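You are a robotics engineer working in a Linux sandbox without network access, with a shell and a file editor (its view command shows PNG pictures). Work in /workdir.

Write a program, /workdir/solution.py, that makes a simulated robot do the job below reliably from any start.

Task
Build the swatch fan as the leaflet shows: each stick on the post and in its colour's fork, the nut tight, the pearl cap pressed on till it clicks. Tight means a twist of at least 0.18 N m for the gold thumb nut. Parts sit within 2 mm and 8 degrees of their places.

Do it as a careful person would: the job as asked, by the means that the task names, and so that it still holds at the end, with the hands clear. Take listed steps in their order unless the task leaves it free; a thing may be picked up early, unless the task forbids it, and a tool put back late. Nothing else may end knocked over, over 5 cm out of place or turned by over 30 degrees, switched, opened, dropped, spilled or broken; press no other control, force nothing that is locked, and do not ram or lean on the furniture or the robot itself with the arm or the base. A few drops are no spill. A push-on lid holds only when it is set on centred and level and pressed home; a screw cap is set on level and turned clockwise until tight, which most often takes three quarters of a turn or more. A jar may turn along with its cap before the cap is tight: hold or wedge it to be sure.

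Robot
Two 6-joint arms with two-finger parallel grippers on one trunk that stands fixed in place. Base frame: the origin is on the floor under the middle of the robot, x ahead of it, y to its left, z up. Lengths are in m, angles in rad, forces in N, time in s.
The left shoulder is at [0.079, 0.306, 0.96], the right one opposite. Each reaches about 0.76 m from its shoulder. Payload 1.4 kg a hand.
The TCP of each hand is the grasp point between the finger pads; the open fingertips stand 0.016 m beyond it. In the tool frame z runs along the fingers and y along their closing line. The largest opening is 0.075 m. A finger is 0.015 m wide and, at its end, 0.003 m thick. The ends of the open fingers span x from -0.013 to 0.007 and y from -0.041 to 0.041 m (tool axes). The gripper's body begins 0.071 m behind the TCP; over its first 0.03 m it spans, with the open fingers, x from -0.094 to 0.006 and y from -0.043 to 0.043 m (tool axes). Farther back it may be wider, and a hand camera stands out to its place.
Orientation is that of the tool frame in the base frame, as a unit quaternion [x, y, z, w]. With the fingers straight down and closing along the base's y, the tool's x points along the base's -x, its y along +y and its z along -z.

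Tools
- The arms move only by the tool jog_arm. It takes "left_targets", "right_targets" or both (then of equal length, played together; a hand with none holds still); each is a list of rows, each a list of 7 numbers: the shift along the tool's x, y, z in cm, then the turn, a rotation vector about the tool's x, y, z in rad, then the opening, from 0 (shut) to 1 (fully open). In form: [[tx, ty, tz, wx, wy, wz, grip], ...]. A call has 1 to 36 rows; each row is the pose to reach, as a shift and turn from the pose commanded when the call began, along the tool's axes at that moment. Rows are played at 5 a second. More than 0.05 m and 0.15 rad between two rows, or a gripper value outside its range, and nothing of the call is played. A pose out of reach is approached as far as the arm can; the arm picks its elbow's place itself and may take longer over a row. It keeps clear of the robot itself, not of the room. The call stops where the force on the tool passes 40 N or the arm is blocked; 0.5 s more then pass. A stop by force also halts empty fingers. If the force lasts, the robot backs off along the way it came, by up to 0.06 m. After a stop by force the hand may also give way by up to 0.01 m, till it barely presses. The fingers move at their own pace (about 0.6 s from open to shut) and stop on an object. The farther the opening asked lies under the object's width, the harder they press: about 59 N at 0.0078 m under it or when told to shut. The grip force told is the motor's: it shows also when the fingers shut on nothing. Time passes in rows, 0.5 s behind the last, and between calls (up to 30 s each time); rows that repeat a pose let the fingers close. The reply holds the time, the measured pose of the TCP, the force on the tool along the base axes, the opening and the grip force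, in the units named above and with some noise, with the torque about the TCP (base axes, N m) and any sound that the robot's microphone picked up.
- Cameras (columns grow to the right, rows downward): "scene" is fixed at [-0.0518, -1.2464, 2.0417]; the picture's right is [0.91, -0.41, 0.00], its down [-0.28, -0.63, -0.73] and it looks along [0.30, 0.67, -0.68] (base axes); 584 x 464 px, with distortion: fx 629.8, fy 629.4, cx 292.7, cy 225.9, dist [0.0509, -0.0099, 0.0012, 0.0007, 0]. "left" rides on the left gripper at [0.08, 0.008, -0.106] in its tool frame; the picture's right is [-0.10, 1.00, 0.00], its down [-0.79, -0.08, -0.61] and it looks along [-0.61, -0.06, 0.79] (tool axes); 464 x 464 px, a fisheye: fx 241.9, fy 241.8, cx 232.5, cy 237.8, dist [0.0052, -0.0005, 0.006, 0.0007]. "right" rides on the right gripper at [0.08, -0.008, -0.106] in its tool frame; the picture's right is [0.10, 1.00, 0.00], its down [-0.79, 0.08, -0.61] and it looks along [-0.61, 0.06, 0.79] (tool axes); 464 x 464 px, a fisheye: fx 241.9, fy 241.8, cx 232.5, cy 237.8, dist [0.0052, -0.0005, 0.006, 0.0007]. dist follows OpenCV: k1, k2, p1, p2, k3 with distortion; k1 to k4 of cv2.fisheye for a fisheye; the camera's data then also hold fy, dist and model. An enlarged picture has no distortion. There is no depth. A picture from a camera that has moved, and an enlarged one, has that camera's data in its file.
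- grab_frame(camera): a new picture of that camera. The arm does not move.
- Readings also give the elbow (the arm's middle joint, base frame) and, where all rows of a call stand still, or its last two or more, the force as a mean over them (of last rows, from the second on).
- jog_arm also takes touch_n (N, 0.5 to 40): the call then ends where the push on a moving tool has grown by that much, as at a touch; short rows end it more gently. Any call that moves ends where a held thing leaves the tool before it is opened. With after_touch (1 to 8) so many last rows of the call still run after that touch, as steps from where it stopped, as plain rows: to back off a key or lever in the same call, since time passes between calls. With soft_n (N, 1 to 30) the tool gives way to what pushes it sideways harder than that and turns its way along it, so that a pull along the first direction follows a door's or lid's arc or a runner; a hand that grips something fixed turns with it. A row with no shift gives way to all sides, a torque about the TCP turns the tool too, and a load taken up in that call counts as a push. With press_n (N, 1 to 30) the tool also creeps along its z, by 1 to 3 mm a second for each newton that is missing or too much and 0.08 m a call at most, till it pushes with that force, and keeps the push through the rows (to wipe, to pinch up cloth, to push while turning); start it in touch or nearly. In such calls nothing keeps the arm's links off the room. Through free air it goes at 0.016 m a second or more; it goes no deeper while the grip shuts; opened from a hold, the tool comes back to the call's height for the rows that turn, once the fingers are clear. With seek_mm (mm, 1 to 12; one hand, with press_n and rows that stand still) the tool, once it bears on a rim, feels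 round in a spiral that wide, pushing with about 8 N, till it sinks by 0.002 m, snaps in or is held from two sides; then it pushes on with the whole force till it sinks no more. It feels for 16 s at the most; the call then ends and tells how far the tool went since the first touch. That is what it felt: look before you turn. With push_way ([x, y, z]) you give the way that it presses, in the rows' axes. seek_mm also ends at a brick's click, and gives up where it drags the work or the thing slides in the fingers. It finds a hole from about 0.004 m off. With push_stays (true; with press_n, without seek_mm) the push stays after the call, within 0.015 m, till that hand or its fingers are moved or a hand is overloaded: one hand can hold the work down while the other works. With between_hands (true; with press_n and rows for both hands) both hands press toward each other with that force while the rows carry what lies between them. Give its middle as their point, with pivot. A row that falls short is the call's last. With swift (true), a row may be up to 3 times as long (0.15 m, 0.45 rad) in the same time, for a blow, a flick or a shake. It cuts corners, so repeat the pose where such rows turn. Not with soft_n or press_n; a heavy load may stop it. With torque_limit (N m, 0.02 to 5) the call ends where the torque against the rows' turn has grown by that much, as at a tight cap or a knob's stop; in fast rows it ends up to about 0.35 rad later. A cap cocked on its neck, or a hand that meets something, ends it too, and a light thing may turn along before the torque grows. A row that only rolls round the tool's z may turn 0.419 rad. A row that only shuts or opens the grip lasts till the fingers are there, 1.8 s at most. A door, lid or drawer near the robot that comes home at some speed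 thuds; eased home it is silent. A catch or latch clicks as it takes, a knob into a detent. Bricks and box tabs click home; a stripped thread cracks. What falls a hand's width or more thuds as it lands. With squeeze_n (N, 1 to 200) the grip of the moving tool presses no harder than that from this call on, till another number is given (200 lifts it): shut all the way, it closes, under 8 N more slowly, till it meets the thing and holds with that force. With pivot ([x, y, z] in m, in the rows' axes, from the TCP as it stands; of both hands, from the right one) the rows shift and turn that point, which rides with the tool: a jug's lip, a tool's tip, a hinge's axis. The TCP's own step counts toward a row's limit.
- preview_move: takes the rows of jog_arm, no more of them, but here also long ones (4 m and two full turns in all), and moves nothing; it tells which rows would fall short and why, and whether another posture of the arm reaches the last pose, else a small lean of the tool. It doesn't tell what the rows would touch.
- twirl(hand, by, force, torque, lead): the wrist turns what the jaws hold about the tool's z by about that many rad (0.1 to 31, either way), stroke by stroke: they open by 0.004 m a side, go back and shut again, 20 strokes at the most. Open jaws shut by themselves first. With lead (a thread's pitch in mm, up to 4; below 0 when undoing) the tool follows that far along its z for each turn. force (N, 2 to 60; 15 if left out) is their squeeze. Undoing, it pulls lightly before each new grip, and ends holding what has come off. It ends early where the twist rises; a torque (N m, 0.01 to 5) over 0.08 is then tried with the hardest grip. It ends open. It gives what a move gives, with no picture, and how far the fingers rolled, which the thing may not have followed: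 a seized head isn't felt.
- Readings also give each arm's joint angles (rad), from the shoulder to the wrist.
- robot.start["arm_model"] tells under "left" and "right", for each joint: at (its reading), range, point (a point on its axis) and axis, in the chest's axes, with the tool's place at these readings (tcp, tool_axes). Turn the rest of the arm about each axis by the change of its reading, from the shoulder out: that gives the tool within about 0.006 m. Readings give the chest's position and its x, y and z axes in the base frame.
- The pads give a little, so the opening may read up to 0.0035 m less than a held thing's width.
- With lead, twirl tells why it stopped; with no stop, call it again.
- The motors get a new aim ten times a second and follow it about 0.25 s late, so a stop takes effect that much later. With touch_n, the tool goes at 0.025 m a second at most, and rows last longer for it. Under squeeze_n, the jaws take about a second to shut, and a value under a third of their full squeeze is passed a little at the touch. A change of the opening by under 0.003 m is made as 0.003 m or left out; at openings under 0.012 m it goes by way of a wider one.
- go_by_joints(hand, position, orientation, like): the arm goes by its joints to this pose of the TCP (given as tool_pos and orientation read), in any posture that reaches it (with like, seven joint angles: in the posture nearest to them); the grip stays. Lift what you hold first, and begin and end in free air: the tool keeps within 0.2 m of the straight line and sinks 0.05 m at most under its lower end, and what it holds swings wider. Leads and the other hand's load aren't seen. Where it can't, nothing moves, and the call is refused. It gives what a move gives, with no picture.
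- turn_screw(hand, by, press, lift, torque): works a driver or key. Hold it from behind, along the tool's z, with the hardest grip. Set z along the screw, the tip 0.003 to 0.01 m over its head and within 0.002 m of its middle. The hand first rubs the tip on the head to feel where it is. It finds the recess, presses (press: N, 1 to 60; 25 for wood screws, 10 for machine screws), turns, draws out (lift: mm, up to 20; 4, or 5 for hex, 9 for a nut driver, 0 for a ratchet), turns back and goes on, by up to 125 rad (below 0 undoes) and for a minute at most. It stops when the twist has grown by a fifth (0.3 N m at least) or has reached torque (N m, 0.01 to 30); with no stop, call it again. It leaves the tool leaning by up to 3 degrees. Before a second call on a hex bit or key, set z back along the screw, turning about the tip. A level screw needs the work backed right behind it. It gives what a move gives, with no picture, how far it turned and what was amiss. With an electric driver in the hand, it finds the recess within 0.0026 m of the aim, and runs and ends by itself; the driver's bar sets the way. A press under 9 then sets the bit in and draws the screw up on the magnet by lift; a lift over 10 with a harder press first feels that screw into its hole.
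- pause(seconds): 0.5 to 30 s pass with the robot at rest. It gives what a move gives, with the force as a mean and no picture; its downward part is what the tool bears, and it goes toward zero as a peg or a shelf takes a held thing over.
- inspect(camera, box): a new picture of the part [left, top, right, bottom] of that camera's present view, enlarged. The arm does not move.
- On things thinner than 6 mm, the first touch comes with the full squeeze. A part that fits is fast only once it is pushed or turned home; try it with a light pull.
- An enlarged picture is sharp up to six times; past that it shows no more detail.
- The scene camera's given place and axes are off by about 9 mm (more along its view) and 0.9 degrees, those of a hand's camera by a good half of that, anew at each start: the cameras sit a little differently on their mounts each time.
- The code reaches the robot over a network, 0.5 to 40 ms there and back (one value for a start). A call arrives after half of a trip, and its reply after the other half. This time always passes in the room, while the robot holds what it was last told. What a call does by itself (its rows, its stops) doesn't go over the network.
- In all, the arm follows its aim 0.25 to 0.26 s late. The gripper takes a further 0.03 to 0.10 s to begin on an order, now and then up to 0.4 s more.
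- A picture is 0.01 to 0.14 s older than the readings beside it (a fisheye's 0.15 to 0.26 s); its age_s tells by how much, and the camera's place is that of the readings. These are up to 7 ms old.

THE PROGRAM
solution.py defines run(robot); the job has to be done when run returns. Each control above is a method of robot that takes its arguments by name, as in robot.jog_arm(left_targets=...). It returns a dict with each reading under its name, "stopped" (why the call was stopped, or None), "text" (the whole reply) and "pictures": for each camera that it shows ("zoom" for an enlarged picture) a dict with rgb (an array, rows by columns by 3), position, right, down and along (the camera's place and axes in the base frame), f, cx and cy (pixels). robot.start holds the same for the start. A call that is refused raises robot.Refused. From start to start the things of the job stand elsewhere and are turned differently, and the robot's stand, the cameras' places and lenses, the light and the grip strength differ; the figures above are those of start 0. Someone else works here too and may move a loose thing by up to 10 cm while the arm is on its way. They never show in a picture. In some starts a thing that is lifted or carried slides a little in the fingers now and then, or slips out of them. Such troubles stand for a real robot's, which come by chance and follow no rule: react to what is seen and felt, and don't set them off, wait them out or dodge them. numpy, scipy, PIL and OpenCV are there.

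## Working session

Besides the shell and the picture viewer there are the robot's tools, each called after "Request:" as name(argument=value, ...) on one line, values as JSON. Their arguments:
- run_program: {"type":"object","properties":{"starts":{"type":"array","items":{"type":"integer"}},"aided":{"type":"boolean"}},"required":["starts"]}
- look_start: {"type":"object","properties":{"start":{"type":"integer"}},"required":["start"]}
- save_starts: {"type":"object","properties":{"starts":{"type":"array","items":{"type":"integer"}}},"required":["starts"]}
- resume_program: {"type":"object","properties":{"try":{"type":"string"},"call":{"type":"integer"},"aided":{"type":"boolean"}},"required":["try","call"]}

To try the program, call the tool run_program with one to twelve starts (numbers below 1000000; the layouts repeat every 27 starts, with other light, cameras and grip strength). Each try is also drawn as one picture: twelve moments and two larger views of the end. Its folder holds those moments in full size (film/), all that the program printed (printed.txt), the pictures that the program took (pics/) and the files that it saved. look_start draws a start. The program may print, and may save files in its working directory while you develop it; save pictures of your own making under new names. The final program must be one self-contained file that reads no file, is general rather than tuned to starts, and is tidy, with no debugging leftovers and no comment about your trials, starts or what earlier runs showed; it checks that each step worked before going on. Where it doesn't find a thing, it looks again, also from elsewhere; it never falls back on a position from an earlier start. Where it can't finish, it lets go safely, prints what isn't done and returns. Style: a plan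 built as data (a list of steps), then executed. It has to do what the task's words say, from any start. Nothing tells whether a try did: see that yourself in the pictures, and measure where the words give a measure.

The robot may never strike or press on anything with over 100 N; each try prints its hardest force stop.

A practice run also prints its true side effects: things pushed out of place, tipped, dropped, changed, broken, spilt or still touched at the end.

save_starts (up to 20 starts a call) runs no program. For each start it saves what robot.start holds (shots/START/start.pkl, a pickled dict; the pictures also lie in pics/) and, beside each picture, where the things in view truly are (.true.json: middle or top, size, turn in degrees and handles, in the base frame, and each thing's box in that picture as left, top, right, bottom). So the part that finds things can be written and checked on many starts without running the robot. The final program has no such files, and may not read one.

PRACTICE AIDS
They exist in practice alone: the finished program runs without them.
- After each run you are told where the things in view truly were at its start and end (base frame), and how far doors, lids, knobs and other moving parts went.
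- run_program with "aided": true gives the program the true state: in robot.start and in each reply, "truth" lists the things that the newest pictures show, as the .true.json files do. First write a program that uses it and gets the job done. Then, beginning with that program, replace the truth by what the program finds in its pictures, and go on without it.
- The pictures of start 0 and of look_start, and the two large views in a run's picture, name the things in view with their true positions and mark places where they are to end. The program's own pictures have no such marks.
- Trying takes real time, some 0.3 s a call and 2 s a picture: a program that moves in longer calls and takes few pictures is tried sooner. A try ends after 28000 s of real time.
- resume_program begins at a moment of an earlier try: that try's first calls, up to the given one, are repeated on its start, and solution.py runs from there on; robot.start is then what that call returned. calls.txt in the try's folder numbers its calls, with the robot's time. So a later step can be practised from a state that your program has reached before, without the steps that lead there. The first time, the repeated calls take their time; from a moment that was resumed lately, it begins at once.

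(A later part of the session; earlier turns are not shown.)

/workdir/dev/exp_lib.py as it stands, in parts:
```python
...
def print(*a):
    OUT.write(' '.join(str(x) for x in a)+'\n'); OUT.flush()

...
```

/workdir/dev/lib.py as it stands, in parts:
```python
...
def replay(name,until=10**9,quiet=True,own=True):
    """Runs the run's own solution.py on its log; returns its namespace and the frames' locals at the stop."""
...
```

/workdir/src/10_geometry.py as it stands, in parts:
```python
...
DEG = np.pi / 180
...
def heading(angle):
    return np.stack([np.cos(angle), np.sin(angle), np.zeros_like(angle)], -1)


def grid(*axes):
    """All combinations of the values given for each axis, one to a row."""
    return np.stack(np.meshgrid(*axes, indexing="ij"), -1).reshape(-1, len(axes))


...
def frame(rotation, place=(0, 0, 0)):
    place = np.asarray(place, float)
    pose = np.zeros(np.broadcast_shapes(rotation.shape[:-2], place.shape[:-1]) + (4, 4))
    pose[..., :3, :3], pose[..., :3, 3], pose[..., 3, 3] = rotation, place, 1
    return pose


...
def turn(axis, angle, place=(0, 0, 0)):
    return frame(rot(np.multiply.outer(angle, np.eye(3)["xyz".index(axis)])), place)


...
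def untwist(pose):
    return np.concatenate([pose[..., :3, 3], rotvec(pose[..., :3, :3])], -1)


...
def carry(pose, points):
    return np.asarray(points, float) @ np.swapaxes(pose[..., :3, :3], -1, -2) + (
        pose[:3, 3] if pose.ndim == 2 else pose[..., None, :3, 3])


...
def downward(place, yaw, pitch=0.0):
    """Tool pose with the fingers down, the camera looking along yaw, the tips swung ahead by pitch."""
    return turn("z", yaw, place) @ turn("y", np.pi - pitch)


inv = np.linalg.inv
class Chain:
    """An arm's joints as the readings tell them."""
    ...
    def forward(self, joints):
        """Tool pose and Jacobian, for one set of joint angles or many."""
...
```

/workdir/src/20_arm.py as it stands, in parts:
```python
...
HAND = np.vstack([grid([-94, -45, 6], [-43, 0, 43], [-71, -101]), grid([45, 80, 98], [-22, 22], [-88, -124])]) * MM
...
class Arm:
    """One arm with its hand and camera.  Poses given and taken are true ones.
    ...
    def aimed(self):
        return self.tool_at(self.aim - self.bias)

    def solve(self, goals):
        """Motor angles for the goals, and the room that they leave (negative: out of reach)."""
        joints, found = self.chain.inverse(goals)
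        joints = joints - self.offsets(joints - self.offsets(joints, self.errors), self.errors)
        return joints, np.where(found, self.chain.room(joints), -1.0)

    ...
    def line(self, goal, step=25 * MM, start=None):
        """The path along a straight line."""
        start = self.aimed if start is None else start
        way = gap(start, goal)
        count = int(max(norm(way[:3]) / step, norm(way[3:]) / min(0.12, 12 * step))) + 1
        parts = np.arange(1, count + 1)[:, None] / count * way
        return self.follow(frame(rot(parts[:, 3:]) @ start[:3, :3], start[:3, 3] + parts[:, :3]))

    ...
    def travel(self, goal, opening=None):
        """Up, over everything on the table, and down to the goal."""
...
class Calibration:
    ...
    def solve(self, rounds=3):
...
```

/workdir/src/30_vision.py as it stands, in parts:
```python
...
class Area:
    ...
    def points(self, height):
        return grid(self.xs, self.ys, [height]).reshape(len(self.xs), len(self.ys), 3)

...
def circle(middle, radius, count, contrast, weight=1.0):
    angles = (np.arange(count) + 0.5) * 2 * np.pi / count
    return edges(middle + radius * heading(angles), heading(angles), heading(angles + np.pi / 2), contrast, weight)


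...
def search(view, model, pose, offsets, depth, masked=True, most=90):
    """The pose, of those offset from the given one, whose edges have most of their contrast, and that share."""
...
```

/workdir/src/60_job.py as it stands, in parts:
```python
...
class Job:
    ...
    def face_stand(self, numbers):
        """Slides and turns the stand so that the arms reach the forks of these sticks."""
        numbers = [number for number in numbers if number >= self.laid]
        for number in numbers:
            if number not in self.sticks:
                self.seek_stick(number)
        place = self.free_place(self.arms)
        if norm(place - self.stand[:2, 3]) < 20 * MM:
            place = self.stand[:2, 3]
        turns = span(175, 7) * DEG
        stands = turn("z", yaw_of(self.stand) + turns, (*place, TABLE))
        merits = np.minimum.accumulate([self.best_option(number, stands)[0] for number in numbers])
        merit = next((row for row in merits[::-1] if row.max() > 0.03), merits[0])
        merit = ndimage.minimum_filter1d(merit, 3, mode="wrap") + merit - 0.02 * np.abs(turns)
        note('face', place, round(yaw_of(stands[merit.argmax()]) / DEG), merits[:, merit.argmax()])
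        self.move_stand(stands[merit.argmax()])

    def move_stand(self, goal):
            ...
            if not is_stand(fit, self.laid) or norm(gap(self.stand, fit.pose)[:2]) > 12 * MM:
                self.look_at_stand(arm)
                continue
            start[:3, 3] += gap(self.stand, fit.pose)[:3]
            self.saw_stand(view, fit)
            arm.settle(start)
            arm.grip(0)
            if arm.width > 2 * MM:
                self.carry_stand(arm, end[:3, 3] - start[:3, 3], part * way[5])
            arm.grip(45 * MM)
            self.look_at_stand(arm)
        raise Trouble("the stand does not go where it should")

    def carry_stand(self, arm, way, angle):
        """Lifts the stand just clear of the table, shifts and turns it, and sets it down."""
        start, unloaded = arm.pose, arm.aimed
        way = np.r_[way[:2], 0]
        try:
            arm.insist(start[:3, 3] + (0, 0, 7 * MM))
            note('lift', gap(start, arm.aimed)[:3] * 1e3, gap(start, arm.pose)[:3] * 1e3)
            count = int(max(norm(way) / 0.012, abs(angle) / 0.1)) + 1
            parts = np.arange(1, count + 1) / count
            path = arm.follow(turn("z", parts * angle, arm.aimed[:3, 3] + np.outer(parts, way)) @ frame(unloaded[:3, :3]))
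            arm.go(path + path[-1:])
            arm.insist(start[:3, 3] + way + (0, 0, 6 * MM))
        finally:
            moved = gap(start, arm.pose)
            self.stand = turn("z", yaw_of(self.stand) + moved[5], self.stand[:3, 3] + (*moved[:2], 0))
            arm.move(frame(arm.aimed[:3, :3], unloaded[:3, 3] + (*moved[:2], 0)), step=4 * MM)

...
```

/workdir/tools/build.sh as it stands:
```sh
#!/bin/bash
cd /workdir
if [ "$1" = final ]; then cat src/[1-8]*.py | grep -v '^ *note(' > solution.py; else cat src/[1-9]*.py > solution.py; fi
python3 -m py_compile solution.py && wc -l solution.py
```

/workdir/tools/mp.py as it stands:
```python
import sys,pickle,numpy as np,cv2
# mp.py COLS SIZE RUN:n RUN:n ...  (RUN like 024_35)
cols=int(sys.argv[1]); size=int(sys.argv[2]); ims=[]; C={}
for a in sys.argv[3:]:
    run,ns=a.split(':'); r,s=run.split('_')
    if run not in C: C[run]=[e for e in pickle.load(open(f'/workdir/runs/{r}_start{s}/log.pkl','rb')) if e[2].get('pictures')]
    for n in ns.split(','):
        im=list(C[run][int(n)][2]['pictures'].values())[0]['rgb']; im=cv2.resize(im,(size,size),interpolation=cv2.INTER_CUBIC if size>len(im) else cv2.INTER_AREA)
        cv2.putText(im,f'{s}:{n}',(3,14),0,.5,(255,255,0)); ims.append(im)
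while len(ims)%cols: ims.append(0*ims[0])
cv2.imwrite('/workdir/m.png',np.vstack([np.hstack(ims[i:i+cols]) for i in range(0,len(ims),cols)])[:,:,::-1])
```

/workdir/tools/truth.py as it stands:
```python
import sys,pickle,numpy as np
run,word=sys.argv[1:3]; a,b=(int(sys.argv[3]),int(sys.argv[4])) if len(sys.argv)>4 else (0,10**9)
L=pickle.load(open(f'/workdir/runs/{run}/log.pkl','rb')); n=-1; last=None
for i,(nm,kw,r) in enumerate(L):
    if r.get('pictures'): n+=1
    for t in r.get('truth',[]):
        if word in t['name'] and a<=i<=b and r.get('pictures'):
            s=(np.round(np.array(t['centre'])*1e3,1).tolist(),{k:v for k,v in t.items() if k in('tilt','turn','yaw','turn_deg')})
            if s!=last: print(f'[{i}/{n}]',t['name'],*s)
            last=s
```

```bash
cd /workdir; grep -n "look over the table" -A60 runs/025_start54/out.txt | cut -c1-260; echo; grep -n "look over the table" -A110 runs/025_start72/out.txt | cut -c1-230
```

```text
294:[530/185] DONE look over the table
295-[533/187]   spot hub cover [ 536. -402.  750.] 0.9137 0.9379 True
296-[537/189]   measured hub cover [ 532.27 -406.25  750.98] tilt [1, 1] [np.float64(0.96), np.float64(0.93)]
297-[537/189]   grip right yaw 21 pitch 0 cost 0.9698 footing [0.35] headroom 0.07448
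298-[537/189] TROUBLE the right arm does not reach there
299-[541/191]     stand 0.87 [399.84 -41.02 740.73] -78.01
300-[542/192]   on post hub cover 0.3157 height 50.33 [ 0.28 -0.14 50.14] 0.1831
301-[546/194]   measured hub cover [ 532.45 -406.59  750.12] tilt [7, 1] [np.float64(0.73), np.float64(0.94)]
302-[546/194]   grip right yaw 21 pitch 0 cost 1.246 footing [0.44] headroom 0.07362
303-[546/194] TROUBLE the right arm does not reach there
304-[552/196]     stand 0.85 [399.94 -40.96 740.86] -77.97
305-[553/197]   on post hub cover 0.249 height 50.75 [ 0.19 -0.15 50.68] 0.07197
306-[557/199]   measured hub cover [ 532.94 -406.    750.24] tilt [1, 1] [np.float64(0.92), np.float64(0.93)]
307-[557/199]   grip right yaw 21 pitch 0 cost 1.159 footing [0.41] headroom 0.07374
308-[557/199] TROUBLE the right arm does not reach there
309-[561/201]     stand 0.82 [399.52 -40.95 740.72] -77.89
310-[562/202]   on post hub cover 0.2535 height 50.88 [ 0.98  1.13 48.84] 0.06653
311-[566/204]   measured hub cover [ 533.06 -406.31  749.9 ] tilt [1, 1] [np.float64(0.94), np.float64(0.94)]
312-[566/204]   grip right yaw 21 pitch 0 cost 1.122 footing [0.39] headroom 0.0734
313-[566/204] TROUBLE the right arm does not reach there
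314-[567/204] END real 2070 cpu 107.3

215:[399/139] DONE look over the table
216-[402/141]   spot hub cover [ 366. -254.  750.] 0.8748 0.8037 True
217-[406/143]   measured hub cover [ 366.91 -254.35  742.42] tilt [1, 1] [np.float64(0.92), np.float64(0.91)]
218-[406/143]   grip right yaw -91 pitch 0 cost -0.04938 footing [0.07] headroom 0.05792
219-[408/144]   not seen 0.009128
220-[413/146]   measured hub cover [ 361.17 -250.96  747.68] tilt [72, 71] [np.float64(0.0), np.float64(0.0)]
221-[416/148]   spot hub cover [704. 146. 750.] 0.5039 0.4932 False
222-[417/149]   spot hub cover [ 412. -400.  750.] 0.465 0.2333 False
223-[418/150]   spot hub cover [ 748. -570.  750.] 0.4363 0.1851 False
224-[419/151]   spot hub cover [710. 312. 750.] 0.4141 0.5814 True
225-[424/153]   measured hub cover [711.28 310.95 743.66] tilt [54, 54] [np.float64(0.0), np.float64(0.01)]
226-[428/155]   spot hub cover [702. 142. 750.] 0.51 0.4865 False
227-[429/156]   spot hub cover [ 412. -400.  750.] 0.4821 0.184 False
228-[430/157]   spot hub cover [712. 158. 750.] 0.4684 0.4359 False
229-[431/158]   spot hub cover [668. 268. 750.] 0.4353 0.4793 False
230-[432/159]   spot hub cover [710. 310. 750.] 0.4352 0.5614 True
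231-[437/161]   measured hub cover [716.58 310.87 743.94] tilt [36, 37] [np.float64(0.0), np.float64(0.02)]
232-[437/161] TROUBLE it cannot be made out how the hub cover lies
233-[442/163]     stand 0.87 [387.84 -24.45 740.08] -71.28
234-[443/164]   on post hub cover 0.2702 height 42.6 [-0.81 -1.15 44.63] 0.1981
235-[446/166]   spot hub cover [708. 148. 750.] 0.5227 0.5099 False
236-[447/167]   spot hub cover [ 412. -402.  750.] 0.4724 0.458 False
237-[448/168]   spot hub cover [ 756. -594.  750.] 0.4202 0.5016 False
238-[449/169]   spot hub cover [ 748. -572.  750.] 0.4161 0.3581 False
239-[450/170]   spot hub cover [668. 266. 750.] 0.4092 0.4359 False
240-[453/172]   spot hub cover [702. 142. 750.] 0.4978 0.5399 False
241-[454/173]   spot hub cover [712. 158. 750.] 0.4721 0.4696 False
242-[455/174]   spot hub cover [714. 314. 750.] 0.4405 0.5208 False
243-[456/175]   spot hub cover [ 756. -594.  750.] 0.4176 0.5865 True
244-[460/177]   measured hub cover [ 745.93 -593.87  750.65] tilt [92, 91] [np.float64(0.45), np.float64(0.45)]
245-[463/179]   spot hub cover [702. 146. 750.] 0.5083 0.5147 False
246-[464/180]   spot hub cover [ 412. -400.  750.] 0.4567 0.4277 False
247-[465/181]   spot hub cover [666. 266. 750.] 0.4189 0.4542 False
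248-[466/182]   spot hub cover [714. 112. 750.] 0.4147 0.5335 False
249-[467/183]   spot hub cover [ 748. -570.  750.] 0.4108 0.2415 False
250-[470/185]   spot hub cover [704. 148. 750.] 0.5434 0.4917 False
251-[471/186]   spot hub cover [678. -22. 750.] 0.4166 0.3912 False
252-[472/187]   spot hub cover [ 438. -322.  750.] 0.4112 0.3835 False
253-[473/188]   spot hub cover [ 748. -574.  750.] 0.4097 0.3359 False
254-[474/189]   spot hub cover [ 756. -594.  750.] 0.404 0.5341 False
255-[477/191]   spot hub cover [ 292. -274.  750.] 0.9762 0.7499 True
256-[480/192]    >> jog_arm  right hand out of reach, approached as far as the arm can: row 9 (row 9: the arm would meet the robot's body; short by 0.005 m and 0.157 rad)
257-[481/193]   measured hub cover [ 294.16 -270.87  742.81] tilt [1, 1] [np.float64(0.91), np.float64(0.91)]
258-[481/193]   grip right yaw 91 pitch 0 cost -0.06601 footing [0.06] headroom 0.08731
259-[482/193]    >> jog_arm  right hand out of reach, approached as far as the arm can: row 1 (row 1: the arm would meet the robot's body; short by 0.002 m and 0.122 rad)
260-[483/194]   at part 0.9336 [  45.29   -2.29 -124.95] depth -0.7492
261-[484/194]    >> jog_arm  right hand out of reach, approached as far as the arm can: row 1 (row 1: the arm would meet the robot's body; short by 0.009 m and 0.0 rad)
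262-[485/195]   at part 0.9273 [  45.33   -2.57 -125.55] depth -0.3896
263-[487/196]   at part 0.938 [  45.11   -2.22 -125.33] depth -0.4638
264-[489/197]   at part 0.9337 [  43.67   -0.68 -123.98] depth -0.8665
265-[491/197]    >> jog_arm  right hand out of reach, approached as far as the arm can: row 13 (row 13: joint 6 at its end (1 is at the shoulder); short by 0.002 m and 0.122 rad)
266-[494/199]   measured hub cover [ 296.44 -272.66  739.06] tilt [0, 1] [np.float64(0.91), np.float64(0.86)]
267-[494/199]   grip right yaw -42 pitch 0 cost 0.09488 footing [0.1] headroom 0.06256
268-[496/200]   at part 0.9286 [  45.44  -44.55 -148.8 ] depth 0.4844
269-[498/201]   at part 0.9371 [  38.1   -54.38 -118.23] depth 0.6816
270-[500/202]   at part 0.9338 [  37.43  -53.89 -117.68] depth 0.6491
271-[502/203]   at part 0.9341 [  37.13  -53.34 -117.48] depth 0.5934
272-[507/205]   measured hub cover [ 296.01 -272.23  739.81] tilt [1, 1] [np.float64(0.91), np.float64(0.85)]
273-[507/205]   grip right yaw 49 pitch 0 cost 0.2411 footing [0.14] headroom 0.06331
274-[509/206]   at part 0.9164 [  41.54  -42.62 -146.53] depth 1.87
275-[511/207]   at part 0.9412 [  33.97  -52.9  -117.01] depth 2.011
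276-[513/208]   at part 0.9771 [  33.31  -51.81 -115.69] depth 2.142
277-[515/209]   at part 0.9788 [  31.59  -51.41 -116.26] depth 2.369
278-[520/211]   measured hub cover [ 296.08 -272.37  738.73] tilt [1, 0] [np.float64(0.72), np.float64(0.87)]
279-[520/211]   grip right yaw 0 pitch 0 cost 0.4098 footing [0.19] headroom 0.08323
280-[522/212]   at part 0.937 [  38.54  -42.3  -145.6 ] depth 0.7381
281-[524/213]   at part 0.939 [  32.31  -51.72 -115.16] depth 0.9659
282-[526/214]   at part 0.9254 [  32.1   -50.69 -114.25] depth 1.228
283-[528/215]   at part 0.9463 [  30.58  -50.47 -114.43] depth 1.093
284-[533/217]   measured hub cover [ 296.08 -272.17  739.42] tilt [1, 1] [np.float64(0.88), np.float64(0.88)]
285-[533/217]   grip right yaw -70 pitch 0 cost 0.7454 footing [0.07] headroom 0.08392
286-[535/218]   at part 0.9434 [  38.84  -42.1  -145.36] depth 0.4634
287-[537/219]   at part 0.9552 [  31.84  -52.36 -114.73] depth 0.6604
288-[539/220]   at part 0.9595 [  30.88  -51.75 -115.59] depth 0.7259
289-[541/221]   at part 0.9421 [  32.29  -51.42 -114.23] depth 0.7605
290-[546/223]   measured hub cover [ 295.72 -272.48  739.75] tilt [1, 1] [np.float64(0.88), np.float64(0.89)]
291-[546/223]   grip right yaw 70 pitch 0 cost 0.9725 footing [0.08] headroom 0.06325
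292-[547/223]    >> jog_arm  right hand out of reach, approached as far as the arm can: row 4 (row 4: the arm would meet the robot's body; short by 0.009 m and 0.175 rad)
293-[548/224]   at part 0.9127 [  90.8   -25.71 -221.96] depth 0.6487
294-[549/224]    >> jog_arm  right hand out of reach, approached as far as the arm can: row 1 (row 1: the arm would meet the robot's body; short by 0.01 m and 0.0 rad)
295-[550/225]   at part 0.8859 [  90.82  -25.66 -221.96] depth 0.7372
296-[552/226]   at part 0.904 [  89.61  -26.62 -224.23] depth 0.6759
297-[554/227]   at part 0.9049 [  89.49  -26.79 -223.67] depth 0.2475
298-[556/227]    >> jog_arm  right hand out of reach, approached as far as the arm can: row 3 (row 3: joint 4 at its end (1 is at the shoulder); short by 0.006 m and 0.122 rad)
299-[558/228]    >> jog_arm  right hand out of reach, approached as far as the arm can: row 1 (row 1: joint 4 at its end (1 is at the shoulder); short by 0.007 m and 0.087 rad)
300-[559/229]   measured hub cover [ 292.93 -270.94  739.76] tilt [1, 1] [np.float64(0.8), np.float64(0.85)]
301-[559/229]   grip right yaw -21 pitch 0 cost 0.9707 footing [0.1] headroom 0.06326
302-[560/229]    >> jog_arm  right hand out of reach, approached as far as the arm can: row 1 (row 1: joint 4 at its end (1 is at the shoulder); short by 0.003 m and 0.105 rad)
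303-[561/230]   at part 0.8788 [ 144.52  -15.18 -307.87] depth 0.1228
304-[563/231]   at part 0.8245 [ 133.53  -25.33 -280.78] depth -0.1513
305-[565/232]   at part 0.8575 [ 131.69  -22.84 -280.02] depth 0.1553
306-[567/233]   at part 0.8824 [ 132.05  -21.84 -279.75] depth 0.1174
307-[568/233]    >> jog_arm  right hand out of reach, approached as far as the arm can: row 2 (row 2: joint 4 at its end (1 is at the shoulder); short by 0.02 m and 0.0 rad)
308-[569/233]    >> jog_arm  right hand out of reach, approached as far as the arm can: row 2 (row 2: joint 4 at its end (1 is at the shoulder); short by 0.008 m and 0.105 rad)
309-[571/234]    >> jog_arm  right hand out of reach, approached as far as the arm can: row 1 (row 1: joint 4 at its end (1 is at the shoulder); short by 0.004 m and 0.052 rad)
310-[572/235]   measured hub cover [ 296.15 -269.99  735.64] tilt [2, 2] [np.float64(0.8), np.float64(0.85)]
311-[572/235]   grip right yaw 28 pitch 0 cost 1.309 footing [0.25] headroom 0.05914
312-[573/235]    >> jog_arm  right hand out of reach, approached as far as the arm can: row 1 (row 1: joint 4 at its end (1 is at the shoulder); short by 0.006 m and 0.087 rad)
313-[574/236]   at part 0.8054 [ 150.28  -18.69 -309.03] depth 0.3165
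314-[576/237]   at part 0.8168 [ 136.93  -24.26 -281.79] depth 0.839
315-[578/238]   at part 0.8595 [ 137.39  -24.92 -281.85] depth 0.9992
316-[580/239]   at part 0.8212 [ 137.45  -26.29 -281.59] depth 0.5622
317-[581/239]    >> jog_arm  right hand out of reach, approached as far as the arm can: row 2 (row 2: joint 4 at its end (1 is at the shoulder); short by 0.011 m and 0.0 rad)
318-[582/239]    >> jog_arm  right hand out of reach, approached as far as the arm can: row 1 (row 1: joint 4 at its end (1 is at the shoulder); short by 0.004 m and 0.07 rad)
319-[584/240]    >> jog_arm  right hand out of reach, approached as far as the arm can: row 1 (row 1: joint 4 at its end (1 is at the shoulder); short by 0.005 m and 0.052 rad)
320-[585/241]   measured hub cover [ 293.21 -271.56  739.36] tilt [0, 1] [np.float64(0.86), np.float64(0.87)]
321-[585/241]   grip right yaw -56 pitch 0 cost 1.545 footing [0.03] headroom 0.08386
322-[586/241]    >> jog_arm  right hand out of reach, approached as far as the arm can: row 1 (row 1: joint 4 at its end (1 is at the shoulder); short by 0.001 m and 0.105 rad)
323-[587/242]   at part 0.8477 [ 147.31  -22.43 -303.04] depth 0.4376
324-[589/243]   at part 0.8848 [ 135.72  -30.02 -275.06] depth 0.03887
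325-[591/244]   at part 0.8702 [ 135.46  -29.94 -274.19] depth 0.1027
```

```bash
cd /workdir; grep -n "front" runs/025_start72/out.txt | head -2; python tools/truth.py 025_start72 cover 395 420 | tail -12; python - <<'E'
import pickle
L=pickle.load(open('/workdir/runs/025_start72/log.pkl','rb'))
for i in (480,482,484):
    print(i,L[i][0],L[i][2]['stopped'],[k for k in L[i][2]]); print(L[i][2]['text'][:1500]); print()
E
python tools/mp.py 3 464 025_72:140,144,147,154,190,191; cat /tmp/r1.txt
```

```text
21:[40/19] front 0.252
[395/137] hub cover [358.0, -257.0, 744.0] {'yaw': -159.0, 'tilt': 0}
[408/144] hub cover [286.0, -274.0, 744.0] {'yaw': -159.0, 'tilt': 0}
480 jog_arm None ['stopped', 'text', 'time', 'left_tool_pos', 'left_orientation', 'left_ft_force', 'left_wrist_torque', 'left_gripper_width', 'left_finger_force', 'left_joint angles', 'left_elbow', 'right_tool_pos', 'right_orientation', 'right_ft_force', 'right_wrist_torque', 'right_gripper_width', 'right_finger_force', 'right_joint angles', 'right_elbow', 'right hand out of reach, approached as far as the arm can', "right joints allow a turn about the tool's z of", 'chest position', 'chest axes', 'truth', 'pictures']
time: 761.6
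left_tool_pos: [0.2697, 0.4141, 0.9291]
left_orientation: [-0.15, 0.988, -0.023, -0.004]
left_ft_force: [0.0, -0.4, 0.3]
left_wrist_torque: [0.0, 0.02, 0.02]
left_gripper_width: 0.0752
left_finger_force: 0.0
left_joint angles: [-0.49, 0.079, 0.0, 1.95, 1.134, 1.531, -0.19]
left_elbow: [0.096, 0.3188, 1.2231]
right_tool_pos: [0.2419, -0.2726, 0.8791]
right_orientation: [0.142, 0.981, 0.014, 0.13]
right_ft_force: [0.5, -0.8, 0.5]
right_wrist_torque: [0.03, 0.0, 0.01]
right_gripper_width: 0.0748
right_finger_force: 0.1
right_joint angles: [0.093, -0.374, 0.0, 2.522, 0.735, 1.604, 0.375]
right_elbow: [-0.016, -0.307, 1.2063]
right hand out of reach, approached as far as the arm can: row 9 (row 9: the arm would meet the robot's body; short by 0.005 m and 0.157 rad)
right joints allow a turn about the tool's z of: [1.745, 0.0]
chest position: [-0.0001, -0.0001, 0.9601]
chest axes: [[1.0, 0.0, 0.0], [0.0, 1.0, 0.0], [0.0, 0.0, 1.0]]

482 jog_arm None ['stopped', 'text', 'time', 'left_tool_pos', 'left_orientation', 'left_ft_force', 'left_wrist_torque', 'left_gripper_width', 'left_finger_force', 'left_joint angles', 'left_elbow', 'right_tool_pos', 'right_orientation', 'right_ft_force', 'right_wrist_torque', 'right_gripper_width', 'right_finger_force', 'right_joint angles', 'right_elbow', 'right hand out of reach, approached as far as the arm can', "right joints allow a turn about the tool's z of", 'chest position', 'chest axes', 'truth', 'pictures']
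time: 765.4
left_tool_pos: [0.2696, 0.4141, 0.9291]
left_orientation: [-0.15, 0.988, -0.023, -0.004]
left_ft_force: [1.2, 0.6, 0.7]
left_wrist_torque: [0.0, 0.0, 0.03]
left_gripper_width: 0.0752
left_finger_force: 0.2
left_joint angles: [-0.49, 0.079, 0.0, 1.95, 1.134, 1.531, -0.19]
left_elbow: [0.096, 0.3188, 1.2231]
right_tool_pos: [0.2417, -0.2728, 0.8791]
right_orientation: [0.139, 0.982, 0.013, 0.129]
right_ft_force: [0.8, 0.6, -0.7]
right_wrist_torque: [-0.02, 0.02, -0.07]
right_gripper_width: 0.0408
right_finger_force: 0.0
right_joint angles: [0.093, -0.374, 0.0, 2.522, 0.735, 1.604, 0.37]
right_elbow: [-0.016, -0.307, 1.2063]
right hand out of reach, approached as far as the arm can: row 1 (row 1: the arm would meet the robot's body; short by 0.002 m and 0.122 rad)
right joints allow a turn about the tool's z of: [1.745, 0.0]
chest position: [-0.0001, -0.0001, 0.9601]
chest axes: [[1.0, 0.0, 0.0], [0.0, 1.0, 0.0], [0.0, 0.0, 1.0]]

484 jog_arm None ['stopped', 'text', 'time', 'left_tool_pos', 'left_orientation', 'left_ft_force', 'left_wrist_torque', 'left_gripper_width', 'left_finger_force', 'left_joint angles', 'left_elbow', 'right_tool_pos', 'right_orientation', 'right_ft_force', 'right_wrist_torque', 'right_gripper_width', 'right_finger_force', 'right_joint angles', 'right_elbow', 'right hand out of reach, approached as far as the arm can', "right joints allow a turn about the tool's z of", 'chest position', 'chest axes', 'truth', 'pictures']
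time: 766.2
left_tool_pos: [0.2696, 0.4141, 0.9291]
left_orientation: [-0.15, 0.988, -0.023, -0.004]
left_ft_force: [1.0, 0.1, 0.3]
left_wrist_torque: [0.01, 0.0, 0.03]
left_gripper_width: 0.0752
left_finger_force: 0.0
left_joint angles: [-0.49, 0.079, 0.0, 1.95, 1.134, 1.531, -0.19]
left_elbow: [0.096, 0.3188, 1.2231]
right_tool_pos: [0.2423, -0.2728, 0.879]
right_orientation: [0.139, 0.982, 0.012, 0.13]
right_ft_force: [-0.1, 0.1, 0.4]
right_wrist_torque: [-0.01, 0.04, 0.02]
right_gripper_width: 0.0408
right_finger_force: 0.0
right_joint angles: [0.094, -0.374, 0.0, 2.522, 0.731, 1.606, 0.37]
right_elbow: [-0.016, -0.307, 1.2063]
right hand out of reach, approached as far as the arm can: row 1 (row 1: the arm would meet the robot's body; short by 0.009 m and 0.0 rad)
right joints allow a turn about the tool's z of: [1.745, 0.0]
chest position: [-0.0001, -0.0001, 0.9601]
chest axes: [[1.0, 0.0, 0.0], [0.0, 1.0, 0.0], [0.0, 0.0, 1.0]]
```

View /workdir/m.png

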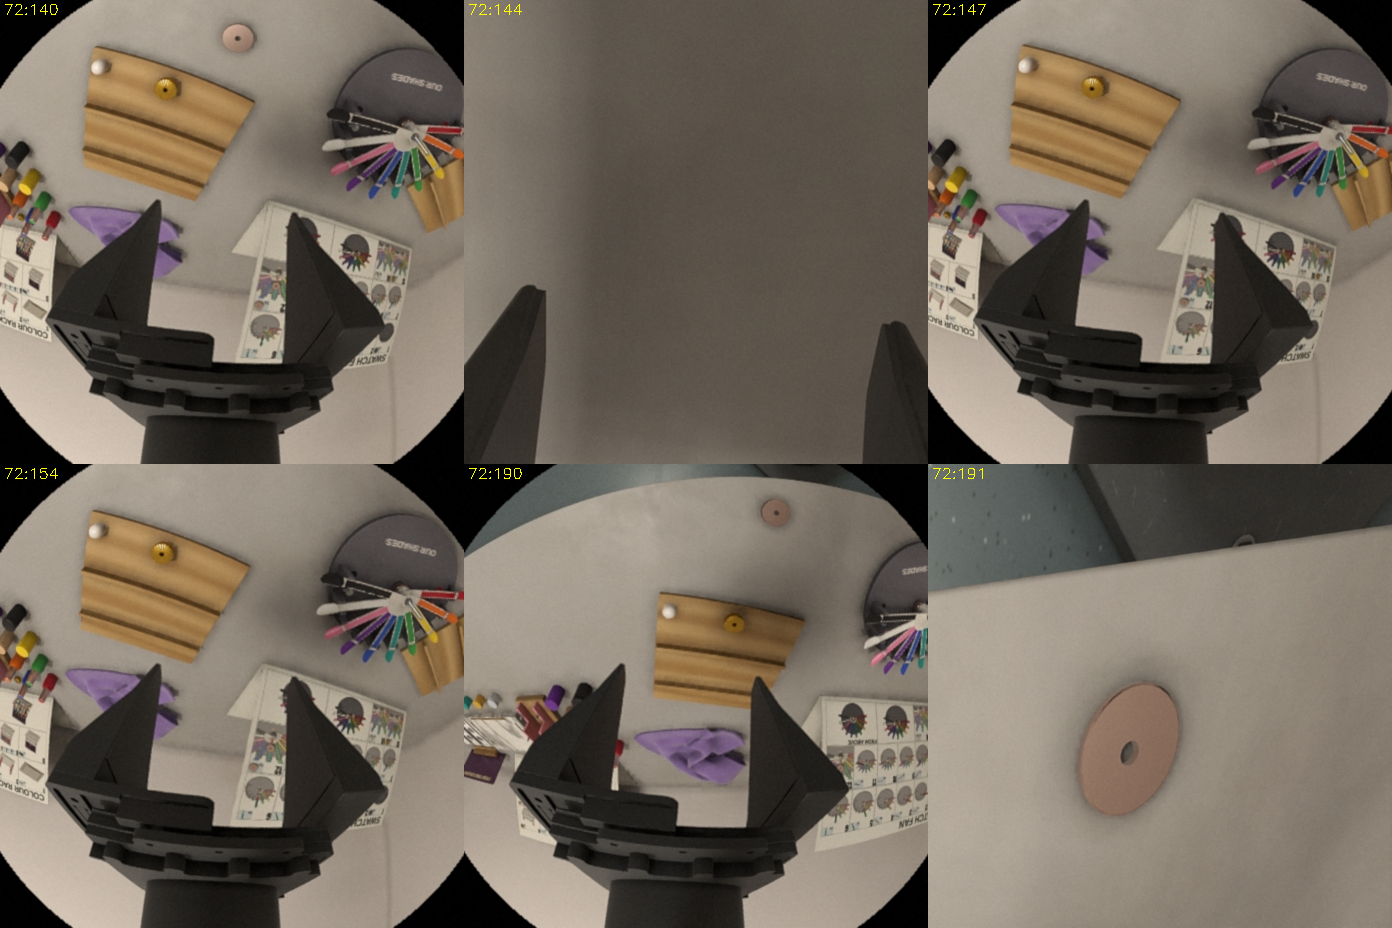

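```bash
cd /workdir/dev; export OMP_NUM_THREADS=1 OPENBLAS_NUM_THREADS=1; cat > r63.py <<'E'
from lib import *
ns,loc=replay('025_start63',49)
print(loc.keys())
c=loc['carry_stand']; arm=c['arm']; m=loc['move_stand']
print(arm.chain.low,arm.chain.high,arm.chain.points,arm.chain.home)
print('start',m['start'][:3,3],ns['yaw_of'](m['start'])/DEG,'part',m['part'],c['angle']/DEG,c['way'])
count=20;parts=np.arange(0,count+1)/count
for nm,p in (('aimed',arm.aimed[:3,3]),('unl',c['unloaded'][:3,3])):
    G=turn('z',parts*c['angle'],p+np.outer(parts,c['way']))@frame(c['unloaded'][:3,:3])
    j,r=arm.solve(G); print(nm,p); print(np.c_[j,r][::2])
E
python r63.py; cat /tmp/r1.txt
```

```text
dict_keys(['replay', 'run', 'attempt', 'face_stand', 'move_stand', 'carry_stand', 'move', 'go', 'play', 'call'])
[-2.583 -1.536  0.035 -1.536  0.035 -2.059] [3.019 2.059 3.054 1.536 3.107 2.059] [[0.06  0.3   0.919]
 [0.078 0.308 0.96 ]
 [0.102 0.318 1.223]
 [0.334 0.418 1.211]
 [0.37  0.434 1.137]
 [0.334 0.419 1.102]] [-0.407  0.1    1.757  1.283  1.587 -0.406]
start [0.481 0.003 0.784] 35.025050815843585 part 1.0 111.99999999999997 [-0.074 -0.003  0.   ]
aimed [ 0.49  -0.001  0.822]
[[ 0.715  1.14   0.698  1.278  1.558 -1.798  0.124]
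 [ 0.728  1.167  0.646  1.303  1.558 -1.59   0.098]
 [ 0.737  1.199  0.583  1.335  1.558 -1.386  0.066]
 [ 0.742  1.235  0.511  1.37   1.558 -1.184  0.03 ]
 [ 0.745  1.273  0.435  1.409  1.558 -0.986 -0.008]
 [ 0.745  1.308  0.365  1.444  1.558 -0.791 -0.043]
 [ 0.743  1.321  0.339  1.457  1.558 -0.598 -0.056]
 [ 0.739  1.294  0.392  1.431  1.558 -0.406 -0.029]
 [ 0.733  1.249  0.483  1.385  1.558 -0.217  0.016]
 [ 0.726  1.198  0.585  1.335  1.558 -0.028  0.067]
 [ 0.719  1.143  0.692  1.282  1.558  0.161  0.121]]
unl [0.481 0.003 0.783]
[[ 0.721  1.108  0.917  1.091  1.558 -1.793  0.234]
 [ 0.733  1.126  0.882  1.109  1.558 -1.585  0.216]
 [ 0.742  1.146  0.842  1.128  1.558 -1.38   0.196]
 [ 0.748  1.166  0.803  1.148  1.558 -1.178  0.176]
 [ 0.751  1.183  0.769  1.165  1.558 -0.98   0.159]
 [ 0.751  1.194  0.746  1.176  1.558 -0.785  0.148]
 [ 0.749  1.198  0.74   1.18   1.558 -0.592  0.145]
 [ 0.744  1.19   0.754  1.173  1.558 -0.401  0.152]
 [ 0.739  1.173  0.789  1.155  1.558 -0.211  0.17 ]
 [ 0.732  1.145  0.844  1.129  1.558 -0.022  0.197]
 [ 0.725  1.11   0.913  1.095  1.558  0.166  0.231]]
```

```bash
cd /workdir; ls dev/hook.py dev/resume.txt 2>&1; cat > dev/hook.py <<'E'
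def _run(robot):
    import re
    arm = Arm(robot, 'right'); out = []
    arm.travel(downward((0.38, -0.3, 0.92), 0))
    now = arm.chain.forward(arm.aim)[0]
    for b, y, p, z in grid([-30, 0, 30, 60], [-90, -50, 0, 50, 90], [-30, 0, 20, 40], [0.76, 0.85, 0.93, 1.0]):
        rs = np.arange(0.36, 0.1, -0.008)
        places = np.r_[arm.chain.points[0, :2], z] + np.outer(rs, heading(b * DEG))
        poses = downward(places, np.full(len(rs), (b + y) * DEG), np.full(len(rs), p * DEG))
        rows = [r + [1.0] for r in (untwist(inv(now) @ poses) * np.repeat([100, 1], 3)).tolist()]
        try: r = robot._r.preview_move(right_targets=rows)
        except robot.Refused as e: r = {'text': 'REF ' + str(e)}
        out.append(((b, y, p, z), poses, r['text']))
    pickle.dump(out, open('prev.pkl', 'wb'))
E
tools/build.sh; cat /tmp/r1.txt
```

```text
ls: cannot access 'dev/hook.py': No such file or directory
dev/resume.txt
2203 solution.py
```

Request:
run_program(starts=[72], aided=true)

```text
start 72: the program ran to its end; ended at 4 s after 321 calls; force stops 0; side effects: none; picture: runs/026_start72/film.png
truly, at the start (base frame, m): swatch fan stand middle [0.464, -0.059, 0.778], turned 85.0 degrees; red swatch stick middle [0.432, 0.162, 0.762], turned -117.0 degrees; orange swatch stick middle [0.519, -0.345, 0.762], turned -104.0 degrees; yellow swatch stick middle [0.468, 0.233, 0.762], turned -117.0 degrees; green swatch stick middle [0.529, -0.306, 0.762], turned -104.0 degrees; teal swatch stick middle [0.415, 0.126, 0.762], turned -117.0 degrees; blue swatch stick middle [0.5, -0.423, 0.762], turned -104.0 degrees; purple swatch stick middle [0.486, 0.269, 0.762], turned -117.0 degrees; pink swatch stick middle [0.509, -0.384, 0.762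], turned -104.0 degrees; white swatch stick middle [0.538, -0.267, 0.762], turned -104.0 degrees; black swatch stick middle [0.45, 0.198, 0.762], turned -117.0 degrees; hub cover middle [0.358, -0.257, 0.744], turned -159.0 degrees; gold thumb nut middle [0.427, -0.322, 0.754], turned -104.0 degrees; pearl cap middle [0.404, -0.403, 0.757], turned -127.0 degrees; stick board middle [0.458, 0.194, 0.75], turned -117.0 degrees; nut and stick board middle [0.502, -0.341, 0.75], turned -104.0 degrees
truly, at the end (base frame, m): swatch fan stand middle [0.464, -0.059, 0.778], turned 85.0 degrees; red swatch stick middle [0.432, 0.162, 0.762], turned -117.0 degrees; orange swatch stick middle [0.519, -0.345, 0.762], turned -104.0 degrees; yellow swatch stick middle [0.468, 0.233, 0.762], turned -117.0 degrees; green swatch stick middle [0.529, -0.306, 0.762], turned -104.0 degrees; teal swatch stick middle [0.415, 0.126, 0.762], turned -117.0 degrees; blue swatch stick middle [0.5, -0.423, 0.762], turned -104.0 degrees; purple swatch stick middle [0.486, 0.269, 0.762], turned -117.0 degrees; pink swatch stick middle [0.509, -0.384, 0.762], turned -104.0 degrees; white swatch stick middle [0.538, -0.267, 0.762], turned -104.0 degrees; black swatch stick middle [0.45, 0.198, 0.762], turned -117.0 degrees; hub cover middle [0.358, -0.257, 0.744], turned -159.0 degrees; gold thumb nut middle [0.427, -0.322, 0.754], turned -104.0 degrees; pearl cap middle [0.404, -0.403, 0.757], turned -127.0 degrees; nut and stick board middle [0.502, -0.341, 0.75], turned -104.0 degrees; stick board middle [0.458, 0.194, 0.75], turned -117.0 degrees
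```

```bash
cd /workdir/dev; mv hook.py hook_prev.py; export OMP_NUM_THREADS=1 OPENBLAS_NUM_THREADS=1; python - <<'E'
import pickle
o=pickle.load(open('/workdir/runs/026_start72/prev.pkl','rb'))
for i in (0,37,100,101,200): print(o[i][0],o[i][2][:900]); print()
E
cat /tmp/r1.txt
```

```text
(np.float64(-30.0), np.float64(-90.0), np.float64(-30.0), np.float64(0.76)) right hand would fall short: row 20, 21, 22, 23, 24, 25, 26, 27, 28, 29, 30, 31, 32, 33 (row 20: the arm would meet the robot's body; short by 0.011 m and 0.0 rad; no clear posture reaches the last pose from here)

(np.float64(-30.0), np.float64(0.0), np.float64(0.0), np.float64(0.85)) right hand would fall short: row 26, 27, 28, 29, 30, 31, 32, 33 (row 26: the arm would meet the robot's body; short by 0.008 m and 0.0 rad; no clear posture reaches the last pose from here)

(np.float64(0.0), np.float64(-50.0), np.float64(0.0), np.float64(0.76)) right hand would fall short: row 27, 28, 29, 30, 31, 32, 33 (row 27: the arm would meet the robot's body; short by 0.004 m and 0.0 rad; no clear posture reaches the last pose from here)

(np.float64(0.0), np.float64(-50.0), np.float64(0.0), np.float64(0.85)) right hand would fall short: row 29, 30, 31, 32, 33 (row 29: the arm would meet the robot's body; short by 0.007 m and 0.0 rad; no clear posture reaches the last pose from here)

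(np.float64(30.0), np.float64(0.0), np.float64(20.0), np.float64(0.76)) right hand would fall short: row 14, 15, 16, 17, 18, 19, 20, 21, 22, 23, 24, 25, 26, 27, 28, 29, 30, 31, 32, 33 (row 14: the arm would meet the robot's body; short by 0.003 m and 0.0 rad; no clear posture reaches the last pose from here)
```

```bash
cd /workdir/dev; export OMP_NUM_THREADS=1 OPENBLAS_NUM_THREADS=1; cat > p1.py <<'E'
from lib import *
import re
o=pickle.load(open('/workdir/runs/026_start72/prev.pkl','rb'))
st=pickle.load(open('/workdir/runs/026_start72/log.pkl','rb'))[0][2]
ch=Chain(st,'right'); print(ch.points[0])
rows=[]
for (b,y,p,z),poses,t in o:
    m=re.search(r'\(row (\d+): ([^;]*);',t)
    k=int(m.group(1))-1 if m else None
    why=m.group(2)[:22] if m else ''
    rows.append((b,y,p,z,k,why))
rs=np.arange(0.36,0.1,-0.008)
for z in (0.76,0.85,0.93,1.0):
  for p in (-30,0,20,40):
    s=f'z{z} p{p:3d} '
    for b in (-30,0,30,60):
        for r in rows:
            if r[:1]==(b,) and r[2]==p and r[3]==z: s+=(' -- ' if r[4] is None else f'{rs[r[4]]*1e3:3.0f}'+('b' if 'meet' in r[5] else r[5][6] if 'joint' in r[5] else '?'))+' '
        s+='| '
    print(s)
print(set(r[5] for r in rows))
E
python p1.py
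```

```text
[ 0.06  -0.3    0.919]
z0.76 p-30 208b 184b 136b 120b 160b | 160b 128b  --  128b 160b | 168b 120b 136b 184b 224b | 232b 200b 288b 360b 360b | 
z0.76 p  0 208b 184b 152b 144b 184b | 160b 152b 144b 152b 160b | 176b 144b 160b 184b 232b | 272b 240b 320b 360b 360b | 
z0.76 p 20 208b 192b 264b 200b 192b | 160b 200b 232b 184b 160b | 216b 272b 256b 192b 216b | 360b 360b 336b 360b 360b | 
z0.76 p 40 192b 192b 280b 208b 200b | 1686 216b 256b 200b 1686 | 224b 288b 272b 192b 192b | 360b 360b 360b 344b 328b | 
z0.85 p-30 208b 160b 3604 144b 160b | 160b 136b 3604 136b 160b | 160b 144b 3604 168b 240b | 272b 240b 3604 360b 360b | 
z0.85 p  0 168b 168b 160b 136b 160b | 144b 136b 160b 136b 144b | 160b 136b 160b 168b 176b | 256b 232b 288b 304b 288b | 
z0.85 p 20 168b 168b 192b 144b 160b | 144b 136b 192b 136b 144b | 168b 144b 192b 168b 168b | 264b 240b 288b 296b 280b | 
z0.85 p 40 1686 168b 208b 152b 1686 | 1606 144b 192b 144b 1686 | 1686 152b 200b 168b 1686 | 272b 248b 296b 296b 272b | 
z0.93 p-30 112b 3604 3604 3604 112b | 112b 3604 3604 3604 112b | 112b 3604 3604 3604 112b | 112b 3604 3604 3604 112b | 
z0.93 p  0 112b  --  112b 104b 112b | 120b  --  112b 104b 112b | 120b  --  112b 104b 112b | 120b  --  112b 104b 112b | 
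z0.93 p 20 120b 112b 176b 112b 120b | 120b 112b 176b 112b 120b | 120b 112b 176b 112b 120b | 120b 112b 176b 120b 120b | 
z0.93 p 40 1686 128b 224b 128b 1686 | 1606 128b 224b 128b 1686 | 1686 128b 224b 128b 1686 | 1686 128b 224b 128b 1686 | 
z1.0 p-30 1684 3604 3604 3604 1604 | 1684 3604 3604 3604 1604 | 1684 3604 3604 3604 1604 | 1684 3604 3604 3604 1604 | 
z1.0 p  0 1204  --   --   --  1204 | 1204  --   --   --  1204 | 1204  --   --   --  1204 | 1204  --   --   --  1204 | 
z1.0 p 20 1524  --   --   --  1524 | 1524  --   --   --  1524 | 1524  --   --   --  1524 | 1524  --   --   --  1524 | 
z1.0 p 40 3604 1204 152b 1204 3604 | 3604 1204 152b 1204 3604 | 3604 1204 152b 1204 3604 | 3604 1204 152b 1204 3604 | 
{'joint 4 at its end (1 ', '', 'the arm would meet the', 'joint 6 at its end (1 '}
```

```bash
cd /workdir/dev; export OMP_NUM_THREADS=1 OPENBLAS_NUM_THREADS=1; cat > p2.py <<'E'
from lib import *
import re
o=pickle.load(open('/workdir/runs/026_start72/prev.pkl','rb'))
st=pickle.load(open('/workdir/runs/026_start72/log.pkl','rb'))[0][2]
ch=Chain(st,'right'); print(inv(ch.tool)@np.r_[ch.points.T,[np.ones(6)]])
P=[];Y=[];T=[]
for key,poses,t in o:
    m=re.search(r'\(row (\d+): ([^;]*);',t)
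    k=int(m.group(1))-1 if m else len(poses)
    for i in range(k): P.append(poses[i]); Y.append(0); T.append(key)
    if m and 'meet' in m.group(2): P.append(poses[k]); Y.append(1); T.append(key)
P=np.array(P);Y=np.array(Y);T=np.array(T)
PT=np.vstack([HAND,[(-0.035,0,-0.2),(0,0,0)]])
X=carry(P,PT)
import matplotlib; 
E
cat >> p2.py <<'E'
E
sed -i 's/^import matplotlib; //' p2.py; cat >> p2.py <<'E'
im=np.full((800,1300,3),255,np.uint8)
for n,(z0,z1) in enumerate(((0.7,0.87),(0.87,0.93),(0.93,0.98),(0.98,1.15))):
    Q=X[Y==0].reshape(-1,3); Q=Q[(Q[:,2]>z0)&(Q[:,2]<=z1)]
    for q in Q: 
        if q[0]<0.3: cv2.circle(im,(int(n*325+20+q[0]*1000),int(150-q[1]*1000)),1,(0,0,0),-1)
    for x in (0,0.1,0.2): cv2.line(im,(int(n*325+20+x*1000),0),(int(n*325+20+x*1000),799),(255,0,0),1)
for y in (0,-.1,-.2,-.3,-.4,-.5): cv2.line(im,(0,int(150-y*1000)),(1299,int(150-y*1000)),(0,150,0),1)
cv2.imwrite('/workdir/m.png',im)
pickle.dump((P,Y,T),open('/tmp/prev.pkl','wb'))
E
python p2.py; cat /tmp/r1.txt
```

```text
[[ 0.255  0.235  0.2   -0.044 -0.083 -0.044]
 [-0.063 -0.059 -0.05   0.001  0.008  0.   ]
 [ 0.104  0.063 -0.198 -0.24  -0.166 -0.131]
 [ 1.     1.     1.     1.     1.     1.   ]]
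```

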